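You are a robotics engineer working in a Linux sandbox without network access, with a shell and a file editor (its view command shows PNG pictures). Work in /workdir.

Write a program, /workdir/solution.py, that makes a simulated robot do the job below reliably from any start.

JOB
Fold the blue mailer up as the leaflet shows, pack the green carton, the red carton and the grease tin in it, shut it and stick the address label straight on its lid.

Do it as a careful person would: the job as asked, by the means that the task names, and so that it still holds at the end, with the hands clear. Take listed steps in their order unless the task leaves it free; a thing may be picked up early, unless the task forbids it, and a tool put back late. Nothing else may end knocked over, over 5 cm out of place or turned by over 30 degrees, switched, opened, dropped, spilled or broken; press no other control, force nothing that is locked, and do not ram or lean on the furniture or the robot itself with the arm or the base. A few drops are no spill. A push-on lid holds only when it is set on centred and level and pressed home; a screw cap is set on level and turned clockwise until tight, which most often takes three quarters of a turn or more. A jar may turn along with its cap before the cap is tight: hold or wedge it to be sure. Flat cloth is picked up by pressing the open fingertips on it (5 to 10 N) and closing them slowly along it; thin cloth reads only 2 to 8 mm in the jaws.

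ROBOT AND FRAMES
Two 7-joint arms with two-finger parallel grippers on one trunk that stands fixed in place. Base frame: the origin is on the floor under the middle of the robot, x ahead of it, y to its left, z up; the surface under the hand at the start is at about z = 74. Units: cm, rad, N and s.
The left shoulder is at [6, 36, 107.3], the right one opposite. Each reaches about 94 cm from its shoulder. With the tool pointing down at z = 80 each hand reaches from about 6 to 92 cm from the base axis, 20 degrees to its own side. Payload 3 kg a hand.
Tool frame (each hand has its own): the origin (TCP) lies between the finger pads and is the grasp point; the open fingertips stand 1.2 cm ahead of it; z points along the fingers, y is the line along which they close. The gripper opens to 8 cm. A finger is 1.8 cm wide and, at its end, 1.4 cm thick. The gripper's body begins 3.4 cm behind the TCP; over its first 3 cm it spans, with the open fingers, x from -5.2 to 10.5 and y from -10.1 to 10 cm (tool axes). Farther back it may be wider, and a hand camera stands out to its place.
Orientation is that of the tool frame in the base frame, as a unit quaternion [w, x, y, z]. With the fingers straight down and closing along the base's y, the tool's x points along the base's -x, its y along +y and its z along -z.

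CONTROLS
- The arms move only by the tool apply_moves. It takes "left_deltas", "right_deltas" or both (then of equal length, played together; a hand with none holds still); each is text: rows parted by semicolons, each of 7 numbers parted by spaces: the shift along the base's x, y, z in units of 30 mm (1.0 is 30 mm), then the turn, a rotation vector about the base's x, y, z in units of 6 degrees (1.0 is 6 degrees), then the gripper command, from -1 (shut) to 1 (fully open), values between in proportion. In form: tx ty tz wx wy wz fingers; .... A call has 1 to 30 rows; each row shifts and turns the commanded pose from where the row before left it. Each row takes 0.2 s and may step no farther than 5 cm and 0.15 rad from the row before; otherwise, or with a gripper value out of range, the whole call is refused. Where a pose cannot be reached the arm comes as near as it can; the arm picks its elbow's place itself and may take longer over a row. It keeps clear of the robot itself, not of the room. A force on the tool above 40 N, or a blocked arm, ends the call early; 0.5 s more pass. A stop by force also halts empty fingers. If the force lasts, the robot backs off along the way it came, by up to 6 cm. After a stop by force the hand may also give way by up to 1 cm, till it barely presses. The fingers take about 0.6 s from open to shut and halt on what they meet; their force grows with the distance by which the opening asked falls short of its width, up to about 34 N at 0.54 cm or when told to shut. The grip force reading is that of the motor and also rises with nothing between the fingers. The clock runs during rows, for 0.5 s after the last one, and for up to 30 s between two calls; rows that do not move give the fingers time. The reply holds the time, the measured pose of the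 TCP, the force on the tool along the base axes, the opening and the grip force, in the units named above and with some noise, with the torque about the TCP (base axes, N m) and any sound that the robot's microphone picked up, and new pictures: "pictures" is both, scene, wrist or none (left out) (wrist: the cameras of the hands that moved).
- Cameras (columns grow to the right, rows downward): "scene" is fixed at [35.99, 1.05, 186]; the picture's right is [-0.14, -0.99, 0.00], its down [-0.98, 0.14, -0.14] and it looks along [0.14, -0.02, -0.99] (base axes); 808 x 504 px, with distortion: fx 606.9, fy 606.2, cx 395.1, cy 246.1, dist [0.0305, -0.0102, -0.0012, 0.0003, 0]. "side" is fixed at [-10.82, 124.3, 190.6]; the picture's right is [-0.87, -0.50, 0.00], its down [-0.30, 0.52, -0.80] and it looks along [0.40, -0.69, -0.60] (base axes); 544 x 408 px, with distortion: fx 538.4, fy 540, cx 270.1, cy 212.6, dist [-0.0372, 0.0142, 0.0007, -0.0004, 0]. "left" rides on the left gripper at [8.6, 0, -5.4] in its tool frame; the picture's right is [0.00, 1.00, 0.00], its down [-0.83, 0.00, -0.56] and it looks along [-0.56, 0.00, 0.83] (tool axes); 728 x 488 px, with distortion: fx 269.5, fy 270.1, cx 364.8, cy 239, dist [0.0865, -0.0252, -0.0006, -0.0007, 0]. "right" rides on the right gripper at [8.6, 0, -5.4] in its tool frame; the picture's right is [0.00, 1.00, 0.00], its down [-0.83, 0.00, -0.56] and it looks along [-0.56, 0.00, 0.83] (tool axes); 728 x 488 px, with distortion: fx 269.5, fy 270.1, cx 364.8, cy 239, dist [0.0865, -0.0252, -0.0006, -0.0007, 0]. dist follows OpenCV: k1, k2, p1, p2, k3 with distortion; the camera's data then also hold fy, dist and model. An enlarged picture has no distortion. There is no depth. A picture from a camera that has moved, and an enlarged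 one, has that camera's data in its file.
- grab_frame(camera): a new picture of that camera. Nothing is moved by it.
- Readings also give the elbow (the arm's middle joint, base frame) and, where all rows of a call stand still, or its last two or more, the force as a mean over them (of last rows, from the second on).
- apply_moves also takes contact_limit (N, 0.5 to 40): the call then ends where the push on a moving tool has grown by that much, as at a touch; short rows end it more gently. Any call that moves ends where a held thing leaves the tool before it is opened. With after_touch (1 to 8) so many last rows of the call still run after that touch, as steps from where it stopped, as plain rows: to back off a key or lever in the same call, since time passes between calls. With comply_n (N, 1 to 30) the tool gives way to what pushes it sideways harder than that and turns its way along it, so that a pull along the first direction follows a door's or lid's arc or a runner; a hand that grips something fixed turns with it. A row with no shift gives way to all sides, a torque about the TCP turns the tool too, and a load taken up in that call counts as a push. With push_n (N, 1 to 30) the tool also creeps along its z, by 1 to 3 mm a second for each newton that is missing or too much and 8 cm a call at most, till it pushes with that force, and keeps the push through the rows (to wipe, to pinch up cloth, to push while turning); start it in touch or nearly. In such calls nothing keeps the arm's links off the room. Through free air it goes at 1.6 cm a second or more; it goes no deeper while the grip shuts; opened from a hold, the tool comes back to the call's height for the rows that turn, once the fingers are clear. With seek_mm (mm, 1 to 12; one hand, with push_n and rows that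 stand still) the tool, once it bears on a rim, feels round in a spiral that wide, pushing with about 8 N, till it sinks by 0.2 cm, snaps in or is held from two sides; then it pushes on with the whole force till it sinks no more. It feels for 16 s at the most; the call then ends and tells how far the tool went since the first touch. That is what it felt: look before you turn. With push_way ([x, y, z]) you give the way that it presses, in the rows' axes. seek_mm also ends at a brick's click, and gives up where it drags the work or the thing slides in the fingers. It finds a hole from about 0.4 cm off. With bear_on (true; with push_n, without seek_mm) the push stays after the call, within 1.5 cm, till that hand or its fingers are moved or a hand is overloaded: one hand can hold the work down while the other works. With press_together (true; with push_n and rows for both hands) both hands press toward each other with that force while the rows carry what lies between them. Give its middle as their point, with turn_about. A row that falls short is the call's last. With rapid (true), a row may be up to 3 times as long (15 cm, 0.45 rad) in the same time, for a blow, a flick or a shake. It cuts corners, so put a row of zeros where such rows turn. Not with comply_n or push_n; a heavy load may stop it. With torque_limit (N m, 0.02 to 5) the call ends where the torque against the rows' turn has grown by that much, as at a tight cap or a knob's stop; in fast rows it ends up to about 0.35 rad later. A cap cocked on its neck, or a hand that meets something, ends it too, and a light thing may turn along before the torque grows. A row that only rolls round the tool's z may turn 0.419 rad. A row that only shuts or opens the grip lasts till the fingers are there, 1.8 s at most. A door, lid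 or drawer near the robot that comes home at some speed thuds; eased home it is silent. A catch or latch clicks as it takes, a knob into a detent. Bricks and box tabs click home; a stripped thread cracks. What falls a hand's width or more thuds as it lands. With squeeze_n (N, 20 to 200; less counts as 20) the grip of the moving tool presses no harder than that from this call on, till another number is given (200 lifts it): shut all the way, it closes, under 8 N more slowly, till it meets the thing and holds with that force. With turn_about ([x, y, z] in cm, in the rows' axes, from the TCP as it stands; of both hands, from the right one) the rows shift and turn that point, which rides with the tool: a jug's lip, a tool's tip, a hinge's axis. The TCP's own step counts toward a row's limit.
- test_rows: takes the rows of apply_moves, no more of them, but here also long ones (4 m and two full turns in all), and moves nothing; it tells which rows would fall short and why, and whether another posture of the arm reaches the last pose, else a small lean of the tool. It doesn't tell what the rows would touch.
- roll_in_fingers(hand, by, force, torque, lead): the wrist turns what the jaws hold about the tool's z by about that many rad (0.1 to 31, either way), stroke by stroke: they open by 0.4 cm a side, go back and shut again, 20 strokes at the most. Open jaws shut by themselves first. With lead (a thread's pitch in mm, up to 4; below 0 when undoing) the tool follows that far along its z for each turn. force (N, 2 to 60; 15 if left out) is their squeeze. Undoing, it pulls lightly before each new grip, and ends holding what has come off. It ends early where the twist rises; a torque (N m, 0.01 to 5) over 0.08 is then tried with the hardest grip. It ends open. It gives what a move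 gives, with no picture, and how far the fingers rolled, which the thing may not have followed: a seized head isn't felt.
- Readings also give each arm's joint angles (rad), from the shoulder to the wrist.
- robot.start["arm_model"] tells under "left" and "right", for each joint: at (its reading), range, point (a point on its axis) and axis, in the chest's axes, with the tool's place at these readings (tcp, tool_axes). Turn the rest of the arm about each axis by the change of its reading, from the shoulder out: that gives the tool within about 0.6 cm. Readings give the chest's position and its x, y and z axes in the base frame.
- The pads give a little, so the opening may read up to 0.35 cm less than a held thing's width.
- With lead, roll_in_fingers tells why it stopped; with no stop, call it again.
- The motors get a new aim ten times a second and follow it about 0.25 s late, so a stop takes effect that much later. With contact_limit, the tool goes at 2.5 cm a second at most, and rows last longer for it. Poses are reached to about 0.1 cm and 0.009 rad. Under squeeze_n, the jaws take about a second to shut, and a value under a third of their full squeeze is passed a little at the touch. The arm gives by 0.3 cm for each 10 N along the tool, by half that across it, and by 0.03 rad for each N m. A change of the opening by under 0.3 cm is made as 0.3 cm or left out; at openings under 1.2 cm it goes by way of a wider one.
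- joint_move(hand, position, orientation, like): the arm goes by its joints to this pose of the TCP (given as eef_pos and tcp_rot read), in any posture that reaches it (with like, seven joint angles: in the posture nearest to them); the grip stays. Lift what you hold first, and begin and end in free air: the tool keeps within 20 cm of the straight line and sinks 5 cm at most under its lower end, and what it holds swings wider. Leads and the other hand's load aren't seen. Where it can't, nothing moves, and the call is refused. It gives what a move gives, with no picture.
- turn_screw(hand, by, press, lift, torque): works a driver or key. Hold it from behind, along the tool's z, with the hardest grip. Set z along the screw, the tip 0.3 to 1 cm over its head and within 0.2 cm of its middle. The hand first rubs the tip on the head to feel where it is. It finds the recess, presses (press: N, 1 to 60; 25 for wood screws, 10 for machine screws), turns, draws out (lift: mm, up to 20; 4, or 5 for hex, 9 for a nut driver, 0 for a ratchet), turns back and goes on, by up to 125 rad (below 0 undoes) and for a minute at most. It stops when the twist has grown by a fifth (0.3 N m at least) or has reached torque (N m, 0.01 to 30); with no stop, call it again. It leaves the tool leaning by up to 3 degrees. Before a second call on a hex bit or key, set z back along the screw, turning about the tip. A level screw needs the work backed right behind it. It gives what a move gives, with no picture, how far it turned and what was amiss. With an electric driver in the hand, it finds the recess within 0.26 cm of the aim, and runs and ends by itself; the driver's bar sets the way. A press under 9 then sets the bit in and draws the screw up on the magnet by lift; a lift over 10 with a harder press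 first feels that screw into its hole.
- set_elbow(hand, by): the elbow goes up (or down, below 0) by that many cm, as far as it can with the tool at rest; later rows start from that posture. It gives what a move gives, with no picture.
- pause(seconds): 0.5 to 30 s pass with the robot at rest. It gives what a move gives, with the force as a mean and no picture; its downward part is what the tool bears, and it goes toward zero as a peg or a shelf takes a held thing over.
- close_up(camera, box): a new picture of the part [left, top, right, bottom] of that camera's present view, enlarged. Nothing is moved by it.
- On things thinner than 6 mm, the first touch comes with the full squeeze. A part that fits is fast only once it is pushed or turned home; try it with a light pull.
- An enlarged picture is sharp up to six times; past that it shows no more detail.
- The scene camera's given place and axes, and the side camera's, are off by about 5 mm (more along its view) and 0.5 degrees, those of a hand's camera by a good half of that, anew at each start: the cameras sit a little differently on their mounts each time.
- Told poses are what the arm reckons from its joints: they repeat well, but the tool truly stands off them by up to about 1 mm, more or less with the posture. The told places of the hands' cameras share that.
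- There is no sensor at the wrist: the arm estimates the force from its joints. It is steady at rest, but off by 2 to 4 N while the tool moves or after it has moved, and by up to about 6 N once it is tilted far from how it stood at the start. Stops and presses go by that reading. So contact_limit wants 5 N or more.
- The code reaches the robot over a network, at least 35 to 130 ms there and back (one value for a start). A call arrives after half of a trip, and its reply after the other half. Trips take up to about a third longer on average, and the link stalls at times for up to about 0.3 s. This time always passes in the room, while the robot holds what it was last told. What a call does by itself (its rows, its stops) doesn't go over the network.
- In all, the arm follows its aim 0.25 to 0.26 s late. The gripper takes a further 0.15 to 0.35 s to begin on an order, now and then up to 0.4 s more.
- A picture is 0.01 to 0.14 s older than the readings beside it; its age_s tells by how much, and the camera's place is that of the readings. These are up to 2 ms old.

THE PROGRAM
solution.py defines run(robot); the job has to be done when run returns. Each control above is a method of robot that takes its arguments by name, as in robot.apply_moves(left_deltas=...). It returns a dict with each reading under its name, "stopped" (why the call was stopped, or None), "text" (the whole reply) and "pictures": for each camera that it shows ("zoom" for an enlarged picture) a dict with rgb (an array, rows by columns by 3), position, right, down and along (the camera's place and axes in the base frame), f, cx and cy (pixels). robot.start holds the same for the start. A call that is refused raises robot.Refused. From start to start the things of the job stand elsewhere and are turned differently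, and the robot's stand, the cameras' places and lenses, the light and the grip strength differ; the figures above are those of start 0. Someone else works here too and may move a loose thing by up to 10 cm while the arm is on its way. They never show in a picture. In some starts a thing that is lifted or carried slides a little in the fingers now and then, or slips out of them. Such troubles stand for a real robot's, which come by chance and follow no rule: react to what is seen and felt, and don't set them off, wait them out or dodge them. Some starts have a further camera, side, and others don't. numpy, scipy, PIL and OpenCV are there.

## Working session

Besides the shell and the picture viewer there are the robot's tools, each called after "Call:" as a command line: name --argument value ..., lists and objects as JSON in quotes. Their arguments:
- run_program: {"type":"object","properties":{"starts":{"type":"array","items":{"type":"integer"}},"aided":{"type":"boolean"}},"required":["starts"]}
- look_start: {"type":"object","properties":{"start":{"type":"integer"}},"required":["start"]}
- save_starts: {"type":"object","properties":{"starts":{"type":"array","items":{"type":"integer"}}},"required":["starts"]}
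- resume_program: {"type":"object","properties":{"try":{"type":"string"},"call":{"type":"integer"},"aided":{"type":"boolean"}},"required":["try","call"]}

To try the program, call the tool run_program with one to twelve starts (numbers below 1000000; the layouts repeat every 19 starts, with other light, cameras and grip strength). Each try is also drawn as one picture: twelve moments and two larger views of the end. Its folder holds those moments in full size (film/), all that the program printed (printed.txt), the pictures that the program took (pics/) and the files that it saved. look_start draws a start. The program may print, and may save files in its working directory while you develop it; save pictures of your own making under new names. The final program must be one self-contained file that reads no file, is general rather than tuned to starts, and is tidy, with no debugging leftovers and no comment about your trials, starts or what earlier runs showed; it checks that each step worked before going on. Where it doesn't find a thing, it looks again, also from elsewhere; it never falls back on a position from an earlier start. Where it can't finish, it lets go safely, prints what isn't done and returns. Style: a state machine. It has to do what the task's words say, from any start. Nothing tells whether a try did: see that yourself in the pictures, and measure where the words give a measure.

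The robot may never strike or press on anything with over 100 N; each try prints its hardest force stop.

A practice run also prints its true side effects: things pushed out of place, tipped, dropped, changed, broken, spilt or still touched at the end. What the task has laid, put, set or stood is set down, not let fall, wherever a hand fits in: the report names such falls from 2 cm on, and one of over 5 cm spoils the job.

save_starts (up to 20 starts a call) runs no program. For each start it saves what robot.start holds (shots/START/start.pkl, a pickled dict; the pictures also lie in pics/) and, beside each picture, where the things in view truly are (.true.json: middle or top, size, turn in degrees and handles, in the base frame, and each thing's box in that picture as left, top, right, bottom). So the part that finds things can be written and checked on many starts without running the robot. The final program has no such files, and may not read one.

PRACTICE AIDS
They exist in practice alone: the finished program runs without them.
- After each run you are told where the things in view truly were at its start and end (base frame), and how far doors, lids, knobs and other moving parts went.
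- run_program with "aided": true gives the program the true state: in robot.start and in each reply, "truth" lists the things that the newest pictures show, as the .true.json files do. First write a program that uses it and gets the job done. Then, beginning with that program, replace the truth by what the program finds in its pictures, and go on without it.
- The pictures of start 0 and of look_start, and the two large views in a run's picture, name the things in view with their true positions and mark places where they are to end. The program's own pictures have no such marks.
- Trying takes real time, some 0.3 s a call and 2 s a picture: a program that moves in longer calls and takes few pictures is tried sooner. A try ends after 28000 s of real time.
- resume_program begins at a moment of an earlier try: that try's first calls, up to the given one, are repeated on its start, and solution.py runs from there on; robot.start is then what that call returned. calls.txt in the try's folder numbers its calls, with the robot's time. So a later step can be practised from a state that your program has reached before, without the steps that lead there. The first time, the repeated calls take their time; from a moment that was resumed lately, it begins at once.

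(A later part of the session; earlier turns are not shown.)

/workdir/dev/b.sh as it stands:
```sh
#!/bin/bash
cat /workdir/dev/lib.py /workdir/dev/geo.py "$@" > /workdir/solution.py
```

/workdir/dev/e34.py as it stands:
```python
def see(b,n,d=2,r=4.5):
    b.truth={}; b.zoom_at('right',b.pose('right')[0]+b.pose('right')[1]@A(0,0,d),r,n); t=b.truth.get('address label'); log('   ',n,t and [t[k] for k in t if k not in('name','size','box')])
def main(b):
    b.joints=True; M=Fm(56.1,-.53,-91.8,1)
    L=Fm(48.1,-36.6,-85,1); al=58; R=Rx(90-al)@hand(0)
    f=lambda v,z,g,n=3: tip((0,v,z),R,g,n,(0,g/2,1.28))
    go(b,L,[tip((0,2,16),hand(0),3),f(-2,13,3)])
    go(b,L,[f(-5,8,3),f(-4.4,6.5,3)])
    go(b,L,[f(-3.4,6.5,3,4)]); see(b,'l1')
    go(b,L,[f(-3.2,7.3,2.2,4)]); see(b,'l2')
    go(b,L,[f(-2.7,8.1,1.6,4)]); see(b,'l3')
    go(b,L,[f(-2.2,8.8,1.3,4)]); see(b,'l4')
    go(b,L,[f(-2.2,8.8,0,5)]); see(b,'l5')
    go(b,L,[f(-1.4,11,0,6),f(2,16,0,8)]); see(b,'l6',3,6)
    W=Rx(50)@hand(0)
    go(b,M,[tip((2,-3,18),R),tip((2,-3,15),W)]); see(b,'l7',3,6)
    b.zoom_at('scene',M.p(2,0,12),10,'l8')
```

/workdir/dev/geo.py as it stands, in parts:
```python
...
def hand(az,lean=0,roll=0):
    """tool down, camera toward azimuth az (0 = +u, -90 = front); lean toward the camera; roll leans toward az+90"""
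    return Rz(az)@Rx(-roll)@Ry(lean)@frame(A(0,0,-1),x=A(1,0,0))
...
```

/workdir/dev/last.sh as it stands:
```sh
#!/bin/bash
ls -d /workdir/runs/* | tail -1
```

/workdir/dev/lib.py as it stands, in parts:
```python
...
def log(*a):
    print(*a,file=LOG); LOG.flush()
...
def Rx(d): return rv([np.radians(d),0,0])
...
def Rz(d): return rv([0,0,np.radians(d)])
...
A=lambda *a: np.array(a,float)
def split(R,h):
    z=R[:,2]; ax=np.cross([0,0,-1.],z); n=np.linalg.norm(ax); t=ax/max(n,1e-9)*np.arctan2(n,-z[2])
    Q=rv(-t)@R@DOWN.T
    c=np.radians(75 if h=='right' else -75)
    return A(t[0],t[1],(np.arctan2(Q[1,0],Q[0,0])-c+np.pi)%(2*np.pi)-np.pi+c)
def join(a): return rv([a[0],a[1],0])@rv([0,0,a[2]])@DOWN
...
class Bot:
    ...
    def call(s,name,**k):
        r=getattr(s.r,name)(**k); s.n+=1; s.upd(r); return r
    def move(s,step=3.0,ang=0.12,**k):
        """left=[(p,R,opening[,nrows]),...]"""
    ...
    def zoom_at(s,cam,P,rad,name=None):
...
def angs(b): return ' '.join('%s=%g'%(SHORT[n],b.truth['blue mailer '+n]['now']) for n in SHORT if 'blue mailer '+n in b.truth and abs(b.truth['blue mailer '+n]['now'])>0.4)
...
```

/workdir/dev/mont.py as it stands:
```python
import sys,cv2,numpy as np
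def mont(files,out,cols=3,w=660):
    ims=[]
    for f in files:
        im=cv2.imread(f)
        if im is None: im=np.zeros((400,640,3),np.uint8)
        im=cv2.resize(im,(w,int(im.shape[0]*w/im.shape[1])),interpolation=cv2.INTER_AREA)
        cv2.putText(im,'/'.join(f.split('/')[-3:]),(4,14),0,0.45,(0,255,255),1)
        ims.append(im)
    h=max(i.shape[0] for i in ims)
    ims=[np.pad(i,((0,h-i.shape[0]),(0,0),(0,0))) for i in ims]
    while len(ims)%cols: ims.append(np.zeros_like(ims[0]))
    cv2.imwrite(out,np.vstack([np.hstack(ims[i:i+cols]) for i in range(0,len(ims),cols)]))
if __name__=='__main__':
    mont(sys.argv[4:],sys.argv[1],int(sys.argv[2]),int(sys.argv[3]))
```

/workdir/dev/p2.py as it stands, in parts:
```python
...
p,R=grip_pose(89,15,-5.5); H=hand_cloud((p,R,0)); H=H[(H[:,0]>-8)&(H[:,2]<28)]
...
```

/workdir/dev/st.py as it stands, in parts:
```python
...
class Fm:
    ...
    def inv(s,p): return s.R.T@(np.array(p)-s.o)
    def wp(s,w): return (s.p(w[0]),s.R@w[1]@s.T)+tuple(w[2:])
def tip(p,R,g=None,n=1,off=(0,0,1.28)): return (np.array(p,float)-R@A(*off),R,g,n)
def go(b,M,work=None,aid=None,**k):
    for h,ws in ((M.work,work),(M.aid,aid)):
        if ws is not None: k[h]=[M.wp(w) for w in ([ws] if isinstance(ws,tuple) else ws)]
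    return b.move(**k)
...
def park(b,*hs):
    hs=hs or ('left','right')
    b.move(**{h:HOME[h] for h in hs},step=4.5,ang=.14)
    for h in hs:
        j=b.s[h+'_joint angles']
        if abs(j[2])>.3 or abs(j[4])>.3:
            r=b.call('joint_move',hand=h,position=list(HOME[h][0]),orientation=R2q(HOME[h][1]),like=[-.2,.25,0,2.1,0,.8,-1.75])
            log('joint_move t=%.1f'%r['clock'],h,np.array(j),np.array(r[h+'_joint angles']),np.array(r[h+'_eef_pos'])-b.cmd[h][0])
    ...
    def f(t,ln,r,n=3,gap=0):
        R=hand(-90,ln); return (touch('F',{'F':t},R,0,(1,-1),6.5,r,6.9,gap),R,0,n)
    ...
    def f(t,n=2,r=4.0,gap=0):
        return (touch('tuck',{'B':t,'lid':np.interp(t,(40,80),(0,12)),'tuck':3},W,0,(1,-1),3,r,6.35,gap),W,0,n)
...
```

```bash
cd /workdir; d=$(dev/last.sh); cut -c1-200 $d/log.txt; python3 dev/mont.py v/m1.png 4 380 $d/l?.png; tail -1 $d/calls.txt | cut -c1-100
```

```text
#1 t=616.5 | r e0.06 F0,0,0 o2.97 el14,-40 j1.7,-0.1,-1.7,3.0,0.1,-0.4,-1.8 
#2 t=618.1 | r e3.12 F1,1,2 o2.97 el18,-40 j2.5,-0.2,-2.5,3.0,0.0,-0.6,-1.8   reach, approached as far as the arm can: row 3 (row 3: joint 4, 6 at its end (1 is at the shoulder); short by 1.8 cm and 0
HALT
      >> halt  None B=91.1 F=89.3 Lo=89.6 Ro=89.6 Li=86.9 Ri=86.9 Lt=92.5 Rt=92.5 lid=90.8 tuck=88.8 Rw=93.1
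313 618.2 s grab_frame[ WARN:0@0.009] global loadsave.cpp:275 findDecoder imread_('/workdir/runs/077_start0/l?.png'): can't open/read file: check file path/integrity
```

View /workdir/v/m1.png

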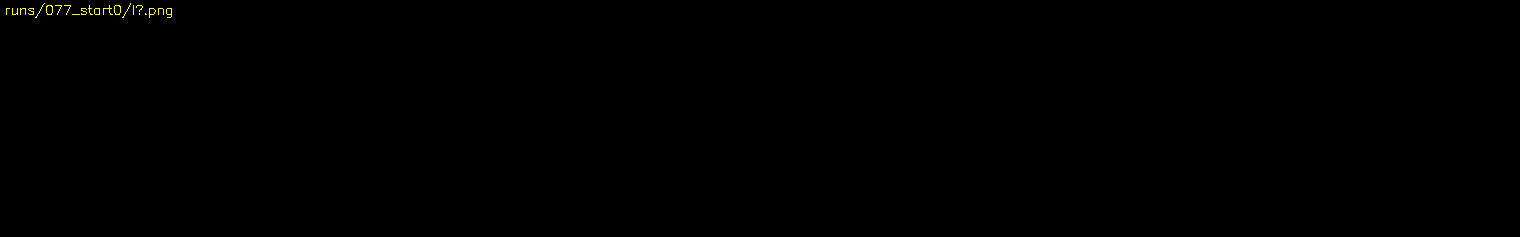

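```bash
cd /workdir; cat > dev/e35.py <<'E'
LAB=[(48.1,-36.6,-85),(39.4,-39.8,-73),(62.2,-43.7,-81),(45.2,-30.9,-99),(45.9,-39.8,-90),(48.2,-30.2,-97),(63.2,-23.8,-121),(49,-30.3,-67),(64,-29.9,-85),(47,-31.1,-101),(54.9,-37.3,-99),(47.4,-32.6,-116),(56.4,-44.8,-79),(54,-44.9,-76),(59.1,-28.8,-100),(64,-36.3,-88),(53.1,-34.6,-90),(50.1,-26.1,-121),(58.6,-43.2,-100)]
def test(b,h,ws,ang=.15,step=5):
    p0,R0=b.cmd[h]; rows=[]
    for w in ws:
        a0=split(R0,h); da=split(w[1],h)-a0; n=int(np.ceil(max(np.linalg.norm(da)/ang,np.linalg.norm(w[0]-p0)/step)+1e-3)); ps=p0
        for j in range(1,n+1):
            p=ps+(w[0]-ps)*j/n; R=join(a0+da*j/n)
            rows.append(' '.join('%.4f'%x for x in list((p-p0)/3)+list(np.degrees(Rot.from_matrix(R@R0.T).as_rotvec())/6)+[0])); p0,R0=p,R
    if len(rows)>30: return test(b,h,ws,ang*1.15,step*1.15)
    try: return b.r.test_rows(**{h+'_deltas':';'.join(rows)})
    except b.r.Refused as e: return {'text':'REF '+str(e)}
def main(b):
    park(b); M=Fm(57,0,-90); h='right'
    b.move(right=(A(62,-38,96),Rz(-90)@hand(0)))
    for az,cands in((0,((0,0),(-35,0),(-35,-20),(-35,-35),(35,0),(35,20))),(180,((0,0),(-35,0),(-35,-20),(-35,-35),(35,0),(35,20)))):
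      b.move(right=(None,Rz(-90)@hand(az)))
      for i,(x,y,yaw) in enumerate(LAB):
        L=Fm(x,y,yaw); s='%2d az%3d '%(i,az)
        for b1,be in cands:
            s+=' | '
            for al in(55,65,75):
                H0=hand(az,be); R=Rx(90-al)@H0; W=Rx(45)@H0
                ws=[L.wp(tip((0,4,17),hand(az,b1))),L.wp(tip((0,2,16),Rx(90-al)@hand(az,b1))),L.wp(tip((0,-4,11),R)),L.wp(tip((0,-4.4,6.5),R)),L.wp(tip((0,-2,9),R)),L.wp(tip((0,2,16),R))]
                ok=lambda r:'every row' in r['text']
                s+='.' if not ok(test(b,h,ws)) else '#' if ok(test(b,h,ws+[M.wp(tip((2,-3,18),R)),M.wp(tip((2,-3,8.5),W))])) else 'p'
        log(s)
E
dev/b.sh dev/st.py dev/e35.py
```

```text
(no output)
```

Call:
run_program --starts '[0]' --aided true

```text
start 0: the program ran to its end; ended at 134 s after 1354 calls; force stops 0; side effects: none; picture: runs/078_start0/film.png
truly, at the start (base frame, cm): blue mailer middle [46.0, 2.7, 74.1], turned -73.0 degrees; green carton middle [63.1, 35.1, 75.6], turned -100.0 degrees; blue mailer inside top [46.3, 2.9, 74.3], turned -73.0 degrees; red carton middle [55.4, 36.4, 75.6], turned -100.0 degrees; grease tin middle [47.9, 37.7, 75.6], turned -100.0 degrees; address label middle [48.1, -36.6, 81.5], turned -85.0 degrees; order board middle [55.2, 36.4, 74.4], turned -100.0 degrees; blue mailer left inner wall middle [39.8, 22.6, 74.1], turned to 0.0 degrees (shut 90.0, open 0.0); blue mailer left wall top middle [40.9, 19.0, 74.1], turned to 0.0 degrees (shut 90.0, open 0.0); blue mailer left back ear middle [50.9, 16.9, 74.1], turned to 0.0 degrees (shut 90.0, open 0.0); blue mailer left outer wall middle [42.0, 15.4, 74.1], turned to -0.0 degrees (shut 90.0, open 0.0); blue mailer left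 lid wing middle [59.8, 18.9, 74.1], turned to 0.0 degrees (shut 90.0, open 0.0); blue mailer right back ear middle [58.1, -6.1, 74.1], turned to 0.0 degrees (shut 90.0, open 0.0); blue mailer right wall top middle [51.0, -13.6, 74.1], turned to 0.0 degrees (shut 90.0, open 0.0); blue mailer right outer wall middle [49.9, -10.0, 74.1], turned to -0.0 degrees (shut 90.0, open 0.0); blue mailer right inner wall middle [52.2, -17.1, 74.1], turned to 0.0 degrees (shut 90.0, open 0.0)
truly, at the end (base frame, cm): blue mailer middle [46.0, 2.7, 74.1], turned -73.0 degrees; green carton middle [63.1, 35.1, 75.6], turned -100.0 degrees; blue mailer inside top [46.3, 2.9, 74.3], turned -73.0 degrees; red carton middle [55.4, 36.4, 75.6], turned -100.0 degrees; grease tin middle [47.9, 37.7, 75.6], turned -100.0 degrees; address label middle [48.1, -36.6, 81.5], turned -85.0 degrees; label feeder middle [52.4, -36.2, 77.7], turned -85.0 degrees; orange towel middle [64.8, 56.0, 75.9], its own corners [[61.8, 51.2, 74.3], [56.2, 59.6, 74.3], [59.7, 60.9, 78.0], [77.1, 47.5, 74.3]], 36% lying open; order board middle [55.2, 36.4, 74.4], turned -100.0 degrees; teal swim shirt middle [68.7, -57.9, 77.2], its own corners (two of the hem, then the upper outer ends) [[76.6, -57.5, 74.1], [69.4, -58.3, 74.1], [63.8, -48.1, 74.1], [74.2, -65.6, 74.1]], the middle of its top edge [60.3, -55.7, 74.5], 21% lying open; blue mailer right inner wall middle [52.2, -17.1, 74.1], turned to 0.0 degrees (shut 90.0, open 0.0); blue mailer right wall top middle [51.0, -13.6, 74.1], turned to 0.0 degrees (shut 90.0, open 0.0); blue mailer left lid wing middle [59.8, 18.9, 74.1], turned to 0.0 degrees (shut 90.0, open 0.0); blue mailer right outer wall middle [49.9, -10.0, 74.1], turned to -0.0 degrees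 (shut 90.0, open 0.0); blue mailer right back ear middle [58.1, -6.1, 74.1], turned to 0.0 degrees (shut 90.0, open 0.0); blue mailer left back ear middle [50.9, 16.9, 74.1], turned to 0.0 degrees (shut 90.0, open 0.0)
truly, parts that move: blue mailer left inner wall turns from 90 (shut) to 0 (open) degrees: 0 at the start, 0 to 0 on the way, 0 at the end; blue mailer left wall top turns from 90 (shut) to 0 (open) degrees: 0 at the start, 0 to 0 on the way, 0 at the end; blue mailer left back ear turns from 90 (shut) to 0 (open) degrees: 0 at the start, 0 to 0 on the way, 0 at the end; blue mailer left outer wall turns from 90 (shut) to 0 (open) degrees: -0 at the start, -0 to -0 on the way, -0 at the end; blue mailer left lid wing turns from 90 (shut) to 0 (open) degrees: 0 at the start, 0 to 0 on the way, 0 at the end; blue mailer right back ear turns from 90 (shut) to 0 (open) degrees: 0 at the start, 0 to 0 on the way, 0 at the end; blue mailer right wall top turns from 90 (shut) to 0 (open) degrees: 0 at the start, 0 to 0 on the way, 0 at the end; blue mailer right outer wall turns from 90 (shut) to 0 (open) degrees: -0 at the start, -0 to -0 on the way, -0 at the end
```

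```bash
cd /workdir; d=$(dev/last.sh); cat $d/log.txt | cut -c1-100
```

```text
#1 t=3.2 | l e0.04 F-2,1,-2 o7.99 el19,37 | r e0.06 F1,0,1 o7.99 el19,-37 
#2 t=4.4 | r e0.06 F0,-1,0 o7.99 el19,-36 
#3 t=5.2 | r e0.04 F0,-1,1 o7.99 el19,-36 
 0 az  0  | ### | ### | ### | ### | ### | ###
 1 az  0  | .## | .## | .## | .## | .## | ###
 2 az  0  | ### | ### | ### | ### | ### | ###
 3 az  0  | ### | ### | ### | ### | ### | ###
 4 az  0  | ### | ### | ### | ### | ### | ###
 5 az  0  | ### | ### | ### | ### | ### | ###
 6 az  0  | ### | ### | ### | ### | ### | ###
 7 az  0  | ### | ### | ### | ### | ### | ###
 8 az  0  | ### | ### | ### | ### | ### | ###
 9 az  0  | ### | ### | ### | ### | ### | ###
10 az  0  | ### | ### | ### | ### | ### | ###
11 az  0  | ### | ### | ### | ### | ### | ###
12 az  0  | ### | ### | ### | ### | ### | ###
13 az  0  | ### | ### | ### | ### | ### | ###
14 az  0  | ### | ### | ### | ### | ### | ###
15 az  0  | ### | ### | ### | ### | ### | ###
16 az  0  | ### | ### | ### | ### | ### | ###
17 az  0  | ### | ### | ### | ### | ### | ###
18 az  0  | ### | ### | ### | ### | ### | ###
#4 t=71.0 | r e0.02 F1,-1,0 o7.99 el19,-34 
 0 az180  | ### | ### | ### | ### | ### | ###
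 1 az180  | ### | ### | ### | ### | .## | ..#
 2 az180  | ### | ### | ### | ### | ### | ###
 3 az180  | ### | ### | ### | ### | .p# | ###
 4 az180  | ### | ### | ### | ### | ### | ###
 5 az180  | ### | ### | ### | ### | .## | ###
 6 az180  | p## | p## | ppp | pp# | ### | ###
 7 az180  | ### | ### | ### | ### | ### | ###
 8 az180  | ### | ### | ### | ### | ### | ###
 9 az180  | ### | ### | ### | ### | .## | ###
10 az180  | ### | ### | ### | ### | .## | ###
11 az180  | ### | ..# | .p. | .pp | ### | ###
12 az180  | ### | ### | ### | ### | ### | ###
13 az180  | ### | ### | ### | ### | ### | ###
14 az180  | ### | ### | ### | ### | ### | ###
15 az180  | ### | ### | ### | ### | ### | ###
16 az180  | ### | ### | ### | ### | ### | ###
17 az180  | ### | p## | ppp | ppp | ### | ###
18 az180  | ### | ### | ### | ### | .## | ###
```

```bash
cd /workdir; python3 - <<'E'
s=open('dev/e34.py').read()
s=s.replace("""    go(b,L,[tip((0,2,16),hand(0),3),f(-2,13,3)])
    go(b,L,[f(-5,8,3),f(-4.4,6.5,3)])
""","""    go(b,L,[tip((0,4,17),hand(0,-35),3),tip((0,2,16),Rx(90-al)@hand(0,-35),3),f(-4.6,11,3,1),f(-4.8,8,3,2),f(-4.5,6.5,3,2)],step=4.5,ang=.145)
""")
open('dev/e34.py','w').write(s)
E
dev/b.sh dev/st.py dev/e34.py
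```

```text
(no output)
```

Call:
resume_program --try "071_start0" --call 310 --aided true

```text
start 0: the program ran to its end; ended at 635 s after 16 calls; force stops 0; side effects: order label is still touched; picture: runs/079_start0/film.png
truly, at the start (base frame, cm): blue mailer middle [46.0, 2.7, 74.1], turned -73.0 degrees; green carton middle [63.1, 35.1, 75.6], turned -100.0 degrees; blue mailer inside top [46.3, 2.9, 74.3], turned -73.0 degrees; red carton middle [55.4, 36.4, 75.6], turned -100.0 degrees; grease tin middle [47.9, 37.7, 75.6], turned -100.0 degrees; address label middle [48.1, -36.6, 81.5], turned -85.0 degrees; order board middle [55.2, 36.4, 74.4], turned -100.0 degrees; blue mailer left inner wall middle [39.8, 22.6, 74.1], turned to 0.0 degrees (shut 90.0, open 0.0); blue mailer left wall top middle [40.9, 19.0, 74.1], turned to 0.0 degrees (shut 90.0, open 0.0); blue mailer left back ear middle [50.9, 16.9, 74.1], turned to 0.0 degrees (shut 90.0, open 0.0); blue mailer left outer wall middle [42.0, 15.4, 74.1], turned to -0.0 degrees (shut 90.0, open 0.0); blue mailer left lid wing middle [59.8, 18.9, 74.1], turned to 0.0 degrees (shut 90.0, open 0.0); blue mailer right back ear middle [58.1, -6.1, 74.1], turned to 0.0 degrees (shut 90.0, open 0.0); blue mailer right wall top middle [51.0, -13.6, 74.1], turned to 0.0 degrees (shut 90.0, open 0.0); blue mailer right outer wall middle [49.9, -10.0, 74.1], turned to -0.0 degrees (shut 90.0, open 0.0); blue mailer right inner wall middle [52.2, -17.1, 74.1], turned to 0.0 degrees (shut 90.0, open 0.0)
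truly, at the end (base frame, cm): blue mailer middle [56.1, -0.5, 74.1], turned -92.0 degrees; address label middle [54.5, -2.5, 87.4], turned -92.0 degrees; blue mailer lid middle [56.1, -0.5, 80.9], turned to 90.8 degrees (shut 90.0, open 0.0); blue mailer right wall top middle [55.8, -10.0, 81.0], turned to 92.5 degrees (shut 90.0, open 0.0); blue mailer tuck flap middle [50.7, -0.4, 77.6], turned to 88.8 degrees (shut 90.0, open 0.0); blue mailer front wall middle [50.4, -0.3, 77.6], turned to 89.3 degrees (shut 90.0, open 0.0); blue mailer right lid wing middle [55.9, -9.1, 78.3], turned to 93.1 degrees (shut 90.0, open 0.0); blue mailer right front ear middle [52.6, -9.9, 77.5], turned to 89.5 degrees (shut 90.0, open 0.0); blue mailer right inner wall middle [55.8, -9.7, 77.6], turned to 86.9 degrees (shut 90.0, open 0.0); blue mailer left wall top middle [56.4, 9.0, 81.0], turned to 92.5 degrees (shut 90.0, open 0.0); blue mailer right outer wall middle [55.8, -10.4, 77.6], turned to 89.6 degrees (shut 90.0, open 0.0); blue mailer back wall middle [61.7, -0.7, 77.6], turned to 91.1 degrees (shut 90.0, open 0.0); blue mailer left lid wing middle [56.5, 8.0, 78.3], turned to 93.1 degrees (shut 90.0, open 0.0); blue mailer left front ear middle [53.2, 9.1, 77.5], turned to 89.5 degrees (shut 90.0, open 0.0); blue mailer left inner wall middle [56.4, 8.6, 77.6], turned to 86.9 degrees (shut 90.0, open 0.0); blue mailer left outer wall middle [56.4, 9.3, 77.6], turned to 89.6 degrees (shut 90.0, open 0.0)
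truly, parts that move: blue mailer left inner wall turns from 90 (shut) to 0 (open) degrees: 0 at the start, 0 to 86.9 on the way, 86.9 at the end; blue mailer left wall top turns from 90 (shut) to 0 (open) degrees: 0 at the start, 0 to 92.5 on the way, 92.5 at the end; blue mailer left back ear turns from 90 (shut) to 0 (open) degrees: 0 at the start, 0 to 0 on the way, 0 at the end; blue mailer left outer wall turns from 90 (shut) to 0 (open) degrees: -0 at the start, -0 to 89.6 on the way, 89.6 at the end; blue mailer left lid wing turns from 90 (shut) to 0 (open) degrees: 0 at the start, 0 to 93.1 on the way, 93.1 at the end; blue mailer right back ear turns from 90 (shut) to 0 (open) degrees: 0 at the start, 0 to 0 on the way, 0 at the end; blue mailer right wall top turns from 90 (shut) to 0 (open) degrees: 0 at the start, 0 to 92.5 on the way, 92.5 at the end; blue mailer right outer wall turns from 90 (shut) to 0 (open) degrees: -0 at the start, -0 to 89.6 on the way, 89.6 at the end
```

```bash
cd /workdir; d=$(dev/last.sh); cut -c1-200 $d/log.txt; python3 dev/mont.py v/m1.png 4 380 $d/l?.png; tail -1 $d/calls.txt | cut -c1-100
```

```text
#1 t=619.5 | r e0.10 F-1,0,0 o2.97 el11,-60 j-1.7,0.7,1.2,2.7,-2.4,0.5,0.0 
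#2 t=620.9 | r e0.09 F-1,1,0 o2.97 el11,-60 j-1.6,0.8,1.2,2.7,-2.4,0.5,-0.0 
    l1 [[48.1, -36.6, 81.5], -85.0, 0, [81.4, 81.6]]
#4 t=622.4 | r e0.04 F-1,1,0 o2.18 el11,-59 j-1.7,0.7,1.2,2.7,-2.4,0.5,-0.0 
    l2 [[48.2, -36.6, 82.0], -85.0, 0, [81.5, 82.4]]
#6 t=623.9 | r e0.09 F-1,0,0 o1.57 el11,-59 j-1.7,0.7,1.3,2.7,-2.3,0.4,-0.0 
    l3 [[48.3, -36.6, 82.5], -85.0, 16, [81.5, 83.5]]
#8 t=625.4 | r e0.03 F-1,0,-1 o1.28 el11,-58 j-1.7,0.7,1.3,2.7,-2.3,0.4,-0.0 
    l4 [[48.5, -36.5, 82.9], -85.0, 24, [81.5, 84.3]]
#10 t=627.2 | r e0.07 F-2,1,0 o0.04 el11,-59 j-1.7,0.7,1.3,2.7,-2.3,0.4,-0.0 
    l5 [[48.1, -36.5, 83.0], -85.0, 13, [81.5, 84.4]]
#12 t=630.7 | r e0.13 F0,0,0 o0.04 el10,-51 j-1.8,0.4,1.5,2.7,-1.9,0.2,-0.2 
    l6 [[51.1, -36.3, 88.1], -85.0, 61, [84.7, 91.6]]
#14 t=634.5 | r e0.10 F-2,1,0 o0.04 el26,-36 j-0.4,0.5,1.1,2.3,-2.0,0.9,0.7 
    l7 [[54.5, -2.5, 87.4], -92.0, 45, [84.7, 90.2]]
326 634.6 s close_up
```

View /workdir/v/m1.png

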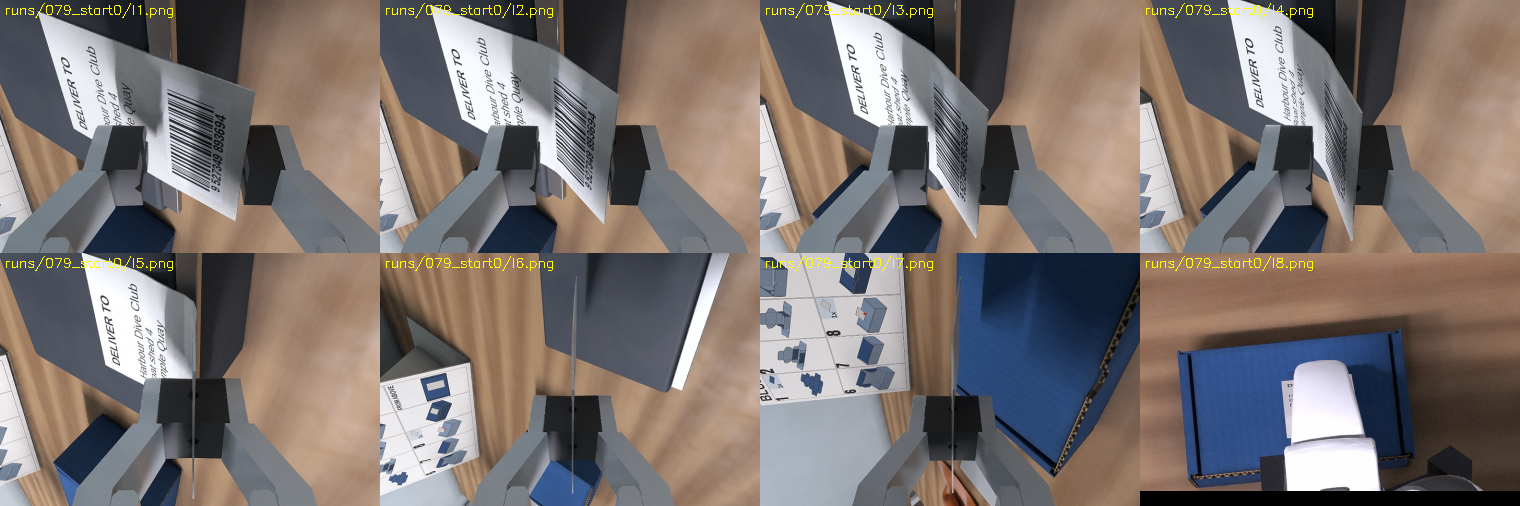

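```bash
cd /workdir; cat > dev/e36.py <<'E'
def see(b,M,n,cam='right'):
    b.truth={}; b.zoom_at(cam,M.p(2,0,7.5),6,n); t=b.truth.get('address label'); log('   ',n,t and (M.inv(t['centre']),[t[k] for k in t if k not in('name','size','box','centre')]),angs(b)[-30:])
def main(b):
    b.joints=True; M=Fm(56.1,-.53,-91.8,1); b.g['right']=0
    W=Rx(55)@hand(0); f=lambda v,z,g=0,n=3: tip((2,v,z),W,g,n,(0,g/2,1.28))
    P=hand(90,30); d=lambda z,n=3,v=2.8: tip((2,v,z),P,2.4,n,(.85,0,1.28))
    go(b,M,[f(-.9,12.5),f(-.9,11.2,n=5)],[tip((-12,8,22),hand(135),2.4),d(14,1,6)]); see(b,M,'l1')
    go(b,M,[f(-1.55,10,n=4),f(-1.85,9.1,n=4)]); see(b,M,'l2')
    go(b,M,[f(-2.0,8.4,n=4)]); see(b,M,'l3')
    go(b,M,aid=[d(8),d(7.2),d(6.65,8)]); see(b,M,'l4')
    go(b,M,[f(-2.0,8.4,1.5,5)]); see(b,M,'l5')
    go(b,M,[f(-2.5,8.4,1.5,3),f(-3.2,8.4,1.5,3)]); see(b,M,'l6')
    go(b,M,[f(-4.2,8.4,1.5,3),f(-6,8.6,1.5,3)]); see(b,M,'l7')
    go(b,M,[f(-9,14,1.5),tip((16,-6,22),hand(0),1.5)],[d(8),d(14)]); see(b,M,'l8','left')
E
dev/b.sh dev/st.py dev/e36.py
```

```text
(no output)
```

Call:
resume_program --try "079_start0" --call 326 --aided true

```text
start 0: the program ran to its end; ended at 655 s after 16 calls; force stops 0; side effects: none; picture: runs/080_start0/film.png
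truly, at the start (base frame, cm): blue mailer middle [46.0, 2.7, 74.1], turned -73.0 degrees; green carton middle [63.1, 35.1, 75.6], turned -100.0 degrees; blue mailer inside top [46.3, 2.9, 74.3], turned -73.0 degrees; red carton middle [55.4, 36.4, 75.6], turned -100.0 degrees; grease tin middle [47.9, 37.7, 75.6], turned -100.0 degrees; address label middle [48.1, -36.6, 81.5], turned -85.0 degrees; order board middle [55.2, 36.4, 74.4], turned -100.0 degrees; blue mailer left inner wall middle [39.8, 22.6, 74.1], turned to 0.0 degrees (shut 90.0, open 0.0); blue mailer left wall top middle [40.9, 19.0, 74.1], turned to 0.0 degrees (shut 90.0, open 0.0); blue mailer left back ear middle [50.9, 16.9, 74.1], turned to 0.0 degrees (shut 90.0, open 0.0); blue mailer left outer wall middle [42.0, 15.4, 74.1], turned to -0.0 degrees (shut 90.0, open 0.0); blue mailer left lid wing middle [59.8, 18.9, 74.1], turned to 0.0 degrees (shut 90.0, open 0.0); blue mailer right back ear middle [58.1, -6.1, 74.1], turned to 0.0 degrees (shut 90.0, open 0.0); blue mailer right wall top middle [51.0, -13.6, 74.1], turned to 0.0 degrees (shut 90.0, open 0.0); blue mailer right outer wall middle [49.9, -10.0, 74.1], turned to -0.0 degrees (shut 90.0, open 0.0); blue mailer right inner wall middle [52.2, -17.1, 74.1], turned to 0.0 degrees (shut 90.0, open 0.0)
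truly, at the end (base frame, cm): blue mailer middle [56.1, -0.6, 74.1], turned -92.0 degrees; address label middle [55.8, -2.6, 81.4], turned -92.0 degrees; blue mailer lid middle [56.1, -0.6, 81.2], turned to 87.0 degrees (shut 90.0, open 0.0); blue mailer right wall top middle [55.7, -10.1, 81.0], turned to 92.5 degrees (shut 90.0, open 0.0); blue mailer back wall middle [61.6, -0.7, 77.6], turned to 91.0 degrees (shut 90.0, open 0.0); blue mailer right lid wing middle [55.7, -9.1, 78.7], turned to 93.1 degrees (shut 90.0, open 0.0); blue mailer tuck flap middle [50.7, -0.4, 78.3], turned to 92.6 degrees (shut 90.0, open 0.0); blue mailer right inner wall middle [55.8, -9.7, 77.6], turned to 86.9 degrees (shut 90.0, open 0.0); blue mailer left wall top middle [56.4, 9.0, 81.0], turned to 92.5 degrees (shut 90.0, open 0.0); blue mailer right outer wall middle [55.7, -10.4, 77.6], turned to 89.6 degrees (shut 90.0, open 0.0); blue mailer front wall middle [50.4, -0.4, 77.6], turned to 89.3 degrees (shut 90.0, open 0.0); blue mailer left lid wing middle [56.3, 8.0, 78.7], turned to 93.1 degrees (shut 90.0, open 0.0); blue mailer left outer wall middle [56.4, 9.3, 77.6], turned to 89.6 degrees (shut 90.0, open 0.0); label feeder middle [52.4, -36.2, 77.7], turned -85.0 degrees; mailer leaflet middle [92.1, 9.9, 87.3], turned -98.0 degrees; order board middle [55.2, 36.4, 74.4], turned -100.0 degrees
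truly, parts that move: blue mailer left inner wall turns from 90 (shut) to 0 (open) degrees: 0 at the start, 0 to 86.9 on the way, 86.9 at the end; blue mailer left wall top turns from 90 (shut) to 0 (open) degrees: 0 at the start, 0 to 92.5 on the way, 92.5 at the end; blue mailer left back ear turns from 90 (shut) to 0 (open) degrees: 0 at the start, 0 to 0 on the way, 0 at the end; blue mailer left outer wall turns from 90 (shut) to 0 (open) degrees: -0 at the start, -0 to 89.6 on the way, 89.6 at the end; blue mailer left lid wing turns from 90 (shut) to 0 (open) degrees: 0 at the start, 0 to 93.1 on the way, 93.1 at the end; blue mailer right back ear turns from 90 (shut) to 0 (open) degrees: 0 at the start, 0 to 0 on the way, 0 at the end; blue mailer right wall top turns from 90 (shut) to 0 (open) degrees: 0 at the start, 0 to 92.5 on the way, 92.5 at the end; blue mailer right outer wall turns from 90 (shut) to 0 (open) degrees: -0 at the start, -0 to 89.6 on the way, 89.6 at the end
```

```bash
cd /workdir; d=$(dev/last.sh); cut -c1-200 $d/log.txt; python3 dev/mont.py v/m1.png 4 380 $d/l?.png; tail -1 $d/calls.txt | cut -c1-100
```

```text
#1 t=639.4 | l e0.07 F-2,0,0 o2.41 el34,23 j0.3,1.0,0.4,1.0,-0.0,1.6,-2.6 | r e0.08 F-3,2,1 o0.04 el29,-35 j-0.3,0.7,1.0,2.3,-2.2,1.1,0.8 
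    l1 (array([2.15, 0.57, 9.7 ]), [-92.0, 40, [81.2, 86.3]]) 90.8 tuck=88.8 Lw=93.1 Rw=93.1
#3 t=641.7 | r e0.05 F-1,2,1 o0.04 el30,-34 j-0.2,0.7,1.0,2.3,-2.2,1.1,0.8 
    l2 (array([2.07, 0.07, 8.7 ]), [-92.0, 20, [81.1, 84.2]]) 90.8 tuck=88.8 Lw=93.1 Rw=93.1
#5 t=643.2 | r e0.05 F-1,1,1 o0.04 el31,-34 j-0.2,0.7,0.9,2.3,-2.2,1.1,0.8 
    l3 (array([ 1.97, -0.04,  8.3 ]), [-92.0, 14, [81.1, 83.5]]) 90.8 tuck=88.9 Lw=93.1 Rw=93.1
#7 t=646.6 | l e0.47 F-4,2,13 o2.39 el34,24 j0.3,1.0,0.4,1.3,-0.0,1.4,-2.6 
    l4 (array([ 2.07, -0.03,  8.2 ]), [-92.0, 19, [81.0, 83.5]]) 91.4 tuck=88.2 Lw=93.1 Rw=93.1
#9 t=648.3 | r e0.07 F-2,1,1 o1.55 el31,-34 j-0.2,0.7,0.9,2.3,-2.2,1.1,0.8 
    l5 (array([ 2.07, -0.03,  8.2 ]), [-92.0, 20, [81.0, 83.4]]) 91.5 tuck=88.1 Lw=93.1 Rw=93.1
#11 t=650.2 | r e0.09 F-2,2,1 o1.55 el30,-34 j-0.2,0.7,1.0,2.3,-2.2,1.1,0.8 
    l6 (array([ 2.08, -0.13,  7.9 ]), [-92.0, 14, [81.0, 82.8]]) 91.5 tuck=88.1 Lw=93.1 Rw=93.1
#13 t=652.1 | r e0.05 F-2,2,3 o1.55 el29,-34 j-0.2,0.7,1.0,2.4,-2.2,1.1,0.8 
    l7 (array([ 2.08, -0.23,  7.1 ]), [-92.0, 2, [81.0, 81.2]]) 91.5 tuck=88.1 Lw=93.1 Rw=93.1
#15 t=655.1 | l e0.05 F-1,-3,0 o2.41 el32,24 j0.3,0.9,0.4,1.3,-0.0,1.5,-2.5 | r e0.07 F0,0,-1 o1.55 el20,-51 j-1.2,0.7,1.7,2.4,-0.8,1.1,-0.5 
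    l8 (array([ 2.08, -0.23,  7.4 ]), [-92.0, 2, [81.3, 81.6]]) d=87 tuck=92.6 Lw=93.1 Rw=93.1
342 655.3 s close_up
```

View /workdir/v/m1.png

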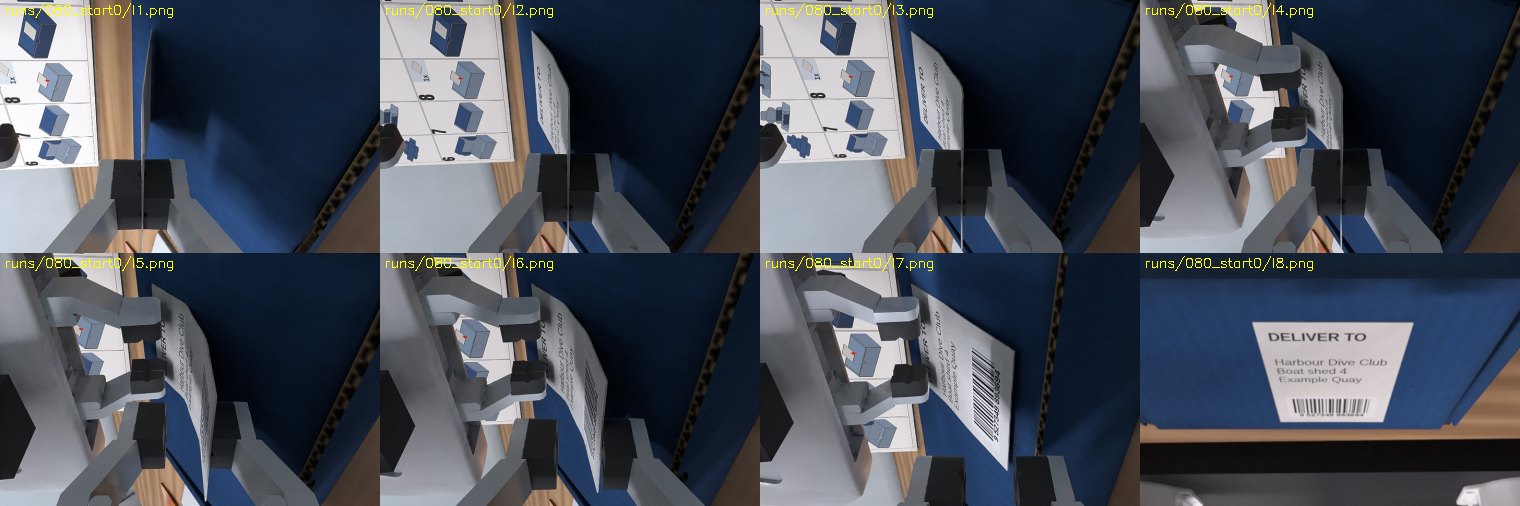

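```bash
cd /workdir; cat > dev/e37.py <<'E'
def see(b,M,n,cam='left'):
    b.truth={}; b.zoom_at(cam,M.p(2,0,7.5),7,n); t=b.truth.get('address label'); log('   ',n,t and (M.inv(t['centre']),[t[k] for k in t if k not in('name','size','box','centre')]),[b.truth.get('blue mailer '+k,{}).get('now') for k in('lid','tuck flap')])
def main(b):
    M=Fm(56.1,-.56,-91.8,-1); R=hand(-90)
    f=lambda v,z,g,n=3: tip((-2,v,z),R,g,n)
    def home():
        go(b,M,[f(-4.1,10,8),f(-4.1,8,8),f(-4.1,6.8,8,6)]); see(b,M,None)
        go(b,M,[f(-4.1,7.4,8,4),f(-4.1,10,8)]); see(b,M,None)
    go(b,M,[f(-4,14,8)]); home()
    for v in (3,0,-3):
        go(b,M,[f(v,9,2.2,4),f(v,7.4,2.2),f(v,6.8,2.2,4)]); see(b,M,None)
        go(b,M,[f(v,7.4,2.2,4),f(v,9,2.2)]); see(b,M,None)
    home(); b.call('pause',seconds=20); see(b,M,'l1')
    park(b); b.zoom_at('scene',M.p(0,0,7),9,'l2'); b.zoom_at('side',M.p(0,0,5),9,'l3')
E
dev/b.sh dev/st.py dev/e37.py
```

```text
(no output)
```

Call:
resume_program --try "080_start0" --call 342 --aided true

```text
start 0: the program ran to its end; ended at 715 s after 30 calls; force stops 0; side effects: none; picture: runs/081_start0/film.png
truly, at the start (base frame, cm): blue mailer middle [46.0, 2.7, 74.1], turned -73.0 degrees; green carton middle [63.1, 35.1, 75.6], turned -100.0 degrees; blue mailer inside top [46.3, 2.9, 74.3], turned -73.0 degrees; red carton middle [55.4, 36.4, 75.6], turned -100.0 degrees; grease tin middle [47.9, 37.7, 75.6], turned -100.0 degrees; address label middle [48.1, -36.6, 81.5], turned -85.0 degrees; order board middle [55.2, 36.4, 74.4], turned -100.0 degrees; blue mailer left inner wall middle [39.8, 22.6, 74.1], turned to 0.0 degrees (shut 90.0, open 0.0); blue mailer left wall top middle [40.9, 19.0, 74.1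], turned to 0.0 degrees (shut 90.0, open 0.0); blue mailer left back ear middle [50.9, 16.9, 74.1], turned to 0.0 degrees (shut 90.0, open 0.0); blue mailer left outer wall middle [42.0, 15.4, 74.1], turned to -0.0 degrees (shut 90.0, open 0.0); blue mailer left lid wing middle [59.8, 18.9, 74.1], turned to 0.0 degrees (shut 90.0, open 0.0); blue mailer right back ear middle [58.1, -6.1, 74.1], turned to 0.0 degrees (shut 90.0, open 0.0); blue mailer right wall top middle [51.0, -13.6, 74.1], turned to 0.0 degrees (shut 90.0, open 0.0); blue mailer right outer wall middle [49.9, -10.0, 74.1], turned to -0.0 degrees (shut 90.0, open 0.0); blue mailer right inner wall middle [52.2, -17.1, 74.1], turned to 0.0 degrees (shut 90.0, open 0.0)
truly, at the end (base frame, cm): blue mailer middle [56.1, -0.6, 74.1], turned -92.0 degrees; red carton middle [57.0, 2.4, 75.1], turned -1.0 degrees; address label middle [55.8, -2.6, 81.4], turned -92.0 degrees; label feeder middle [52.4, -36.2, 77.7], turned -85.0 degrees; orange towel middle [64.8, 56.0, 75.9], its own corners [[61.8, 51.2, 74.3], [56.2, 59.6, 74.3], [59.7, 60.9, 78.0], [77.1, 47.5, 74.3]], 36% lying open; teal swim shirt middle [68.7, -57.9, 77.2], its own corners (two of the hem, then the upper outer ends) [[76.6, -57.5, 74.1], [69.4, -58.3, 74.1], [63.8, -48.1, 74.1], [74.2, -65.6, 74.1]], the middle of its top edge [60.3, -55.7, 74.5], 21% lying open; order board middle [55.2, 36.4, 74.4], turned -100.0 degrees; blue mailer right wall top middle [55.8, -10.1, 81.0], turned to 92.5 degrees (shut 90.0, open 0.0); blue mailer left wall top middle [56.4, 8.9, 81.0], turned to 92.4 degrees (shut 90.0, open 0.0); blue mailer right outer wall middle [55.8, -10.4, 77.6], turned to 89.6 degrees (shut 90.0, open 0.0);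 blue mailer right inner wall middle [55.8, -9.7, 77.6], turned to 86.9 degrees (shut 90.0, open 0.0); blue mailer right lid wing middle [55.8, -9.1, 78.7], turned to 93.1 degrees (shut 90.0, open 0.0); blue mailer left outer wall middle [56.4, 9.3, 77.6], turned to 89.6 degrees (shut 90.0, open 0.0); blue mailer right front ear middle [52.6, -10.0, 77.5], turned to 89.5 degrees (shut 90.0, open 0.0); blue mailer left inner wall middle [56.4, 8.6, 77.6], turned to 87.0 degrees (shut 90.0, open 0.0); blue mailer left lid wing middle [56.3, 8.0, 78.7], turned to 93.1 degrees (shut 90.0, open 0.0)
truly, parts that move: blue mailer left inner wall turns from 90 (shut) to 0 (open) degrees: 0 at the start, 0 to 87 on the way, 87 at the end; blue mailer left wall top turns from 90 (shut) to 0 (open) degrees: 0 at the start, 0 to 92.5 on the way, 92.4 at the end; blue mailer left back ear turns from 90 (shut) to 0 (open) degrees: 0 at the start, 0 to 0 on the way, 0 at the end; blue mailer left outer wall turns from 90 (shut) to 0 (open) degrees: -0 at the start, -0 to 89.6 on the way, 89.6 at the end; blue mailer left lid wing turns from 90 (shut) to 0 (open) degrees: 0 at the start, 0 to 93.1 on the way, 93.1 at the end; blue mailer right back ear turns from 90 (shut) to 0 (open) degrees: 0 at the start, 0 to 0 on the way, 0 at the end; blue mailer right wall top turns from 90 (shut) to 0 (open) degrees: 0 at the start, 0 to 92.5 on the way, 92.5 at the end; blue mailer right outer wall turns from 90 (shut) to 0 (open) degrees: -0 at the start, -0 to 89.6 on the way, 89.6 at the end
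```

```bash
cd /workdir; d=$(dev/last.sh); cut -c1-200 $d/log.txt; python3 dev/mont.py v/m1.png 3 500 $d/l?.png; tail -1 $d/calls.txt | cut -c1-100
```

```text
#1 t=661.3 | l e0.06 F1,-1,-1 o7.97 el19,21 
#2 t=664.3 | l e0.10 F-1,0,3 o7.97 el22,19 
    None (array([-2.05, -0.24,  7.1 ]), [-92.0, 2, [80.9, 81.2]]) [90.8, 88.9]
#4 t=666.4 | l e0.05 F-1,1,-2 o7.97 el21,20 
    None (array([-2.05, -0.24,  7.4 ]), [-92.0, 2, [81.3, 81.6]]) [87.1, 92.5]
#6 t=669.2 | l e0.39 F-3,1,7 o2.18 el25,18 
    None (array([-2.05, -0.24,  7.2 ]), [-92.0, 0, [81.2, 81.2]]) [89.4, 90.2]
#8 t=671.3 | l e0.04 F1,0,-3 o2.16 el24,19 
    None (array([-2.05, -0.24,  7.5 ]), [-92.0, 2, [81.3, 81.7]]) [86.9, 92.7]
#10 t=674.2 | l e0.22 F-1,-1,3 o2.18 el23,18 
    None (array([-2.05, -0.24,  7.  ]), [-92.0, 2, [80.8, 81.2]]) [91.5, 88.1]
#12 t=676.3 | l e0.06 F1,-1,-2 o2.16 el23,19 
    None (array([-2.05, -0.24,  7.4 ]), [-92.0, 2, [81.3, 81.6]]) [87.1, 92.5]
#14 t=679.1 | l e0.10 F-1,-1,2 o2.16 el22,18 
    None (array([-2.05, -0.24,  7.  ]), [-92.0, 2, [80.8, 81.2]]) [91.4, 88.2]
#16 t=681.2 | l e0.04 F0,-1,-2 o2.16 el21,19 
    None (array([-2.05, -0.24,  7.4 ]), [-92.0, 2, [81.3, 81.6]]) [87.0, 92.5]
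#18 t=684.3 | l e0.13 F-2,-1,2 o7.99 el22,19 
    None (array([-2.05, -0.24,  7.1 ]), [-92.0, 2, [80.9, 81.2]]) [90.6, 89.0]
#20 t=686.4 | l e0.04 F0,-2,-2 o7.99 el20,20 
    None (array([-2.05, -0.24,  7.4 ]), [-92.0, 2, [81.3, 81.6]]) [87.2, 92.3]
    l1 (array([-2.05, -0.24,  7.4 ]), [-92.0, 2, [81.3, 81.6]]) [87.2, 92.3]
#24 t=710.1 | l e0.06 F0,-1,-1 o7.99 el19,36 | r e0.04 F-1,0,0 o1.55 el16,-59 
joint_move t=711.4 left [ 0.12  0.18 -0.3   2.1   0.07  0.88 -1.8 ] [-0.1   0.17 -0.08  2.1   0.02  0.87 -1.76] [-0.02  0.04  0.  ]
joint_move t=714.7 right [-1.46  0.85  1.49  2.04 -0.94  1.22 -1.14] [-0.14  0.17 -0.04  2.1   0.02  0.87 -1.76] [ 0.03 -0.03 -0.  ]
372 715.1 s close_up
```

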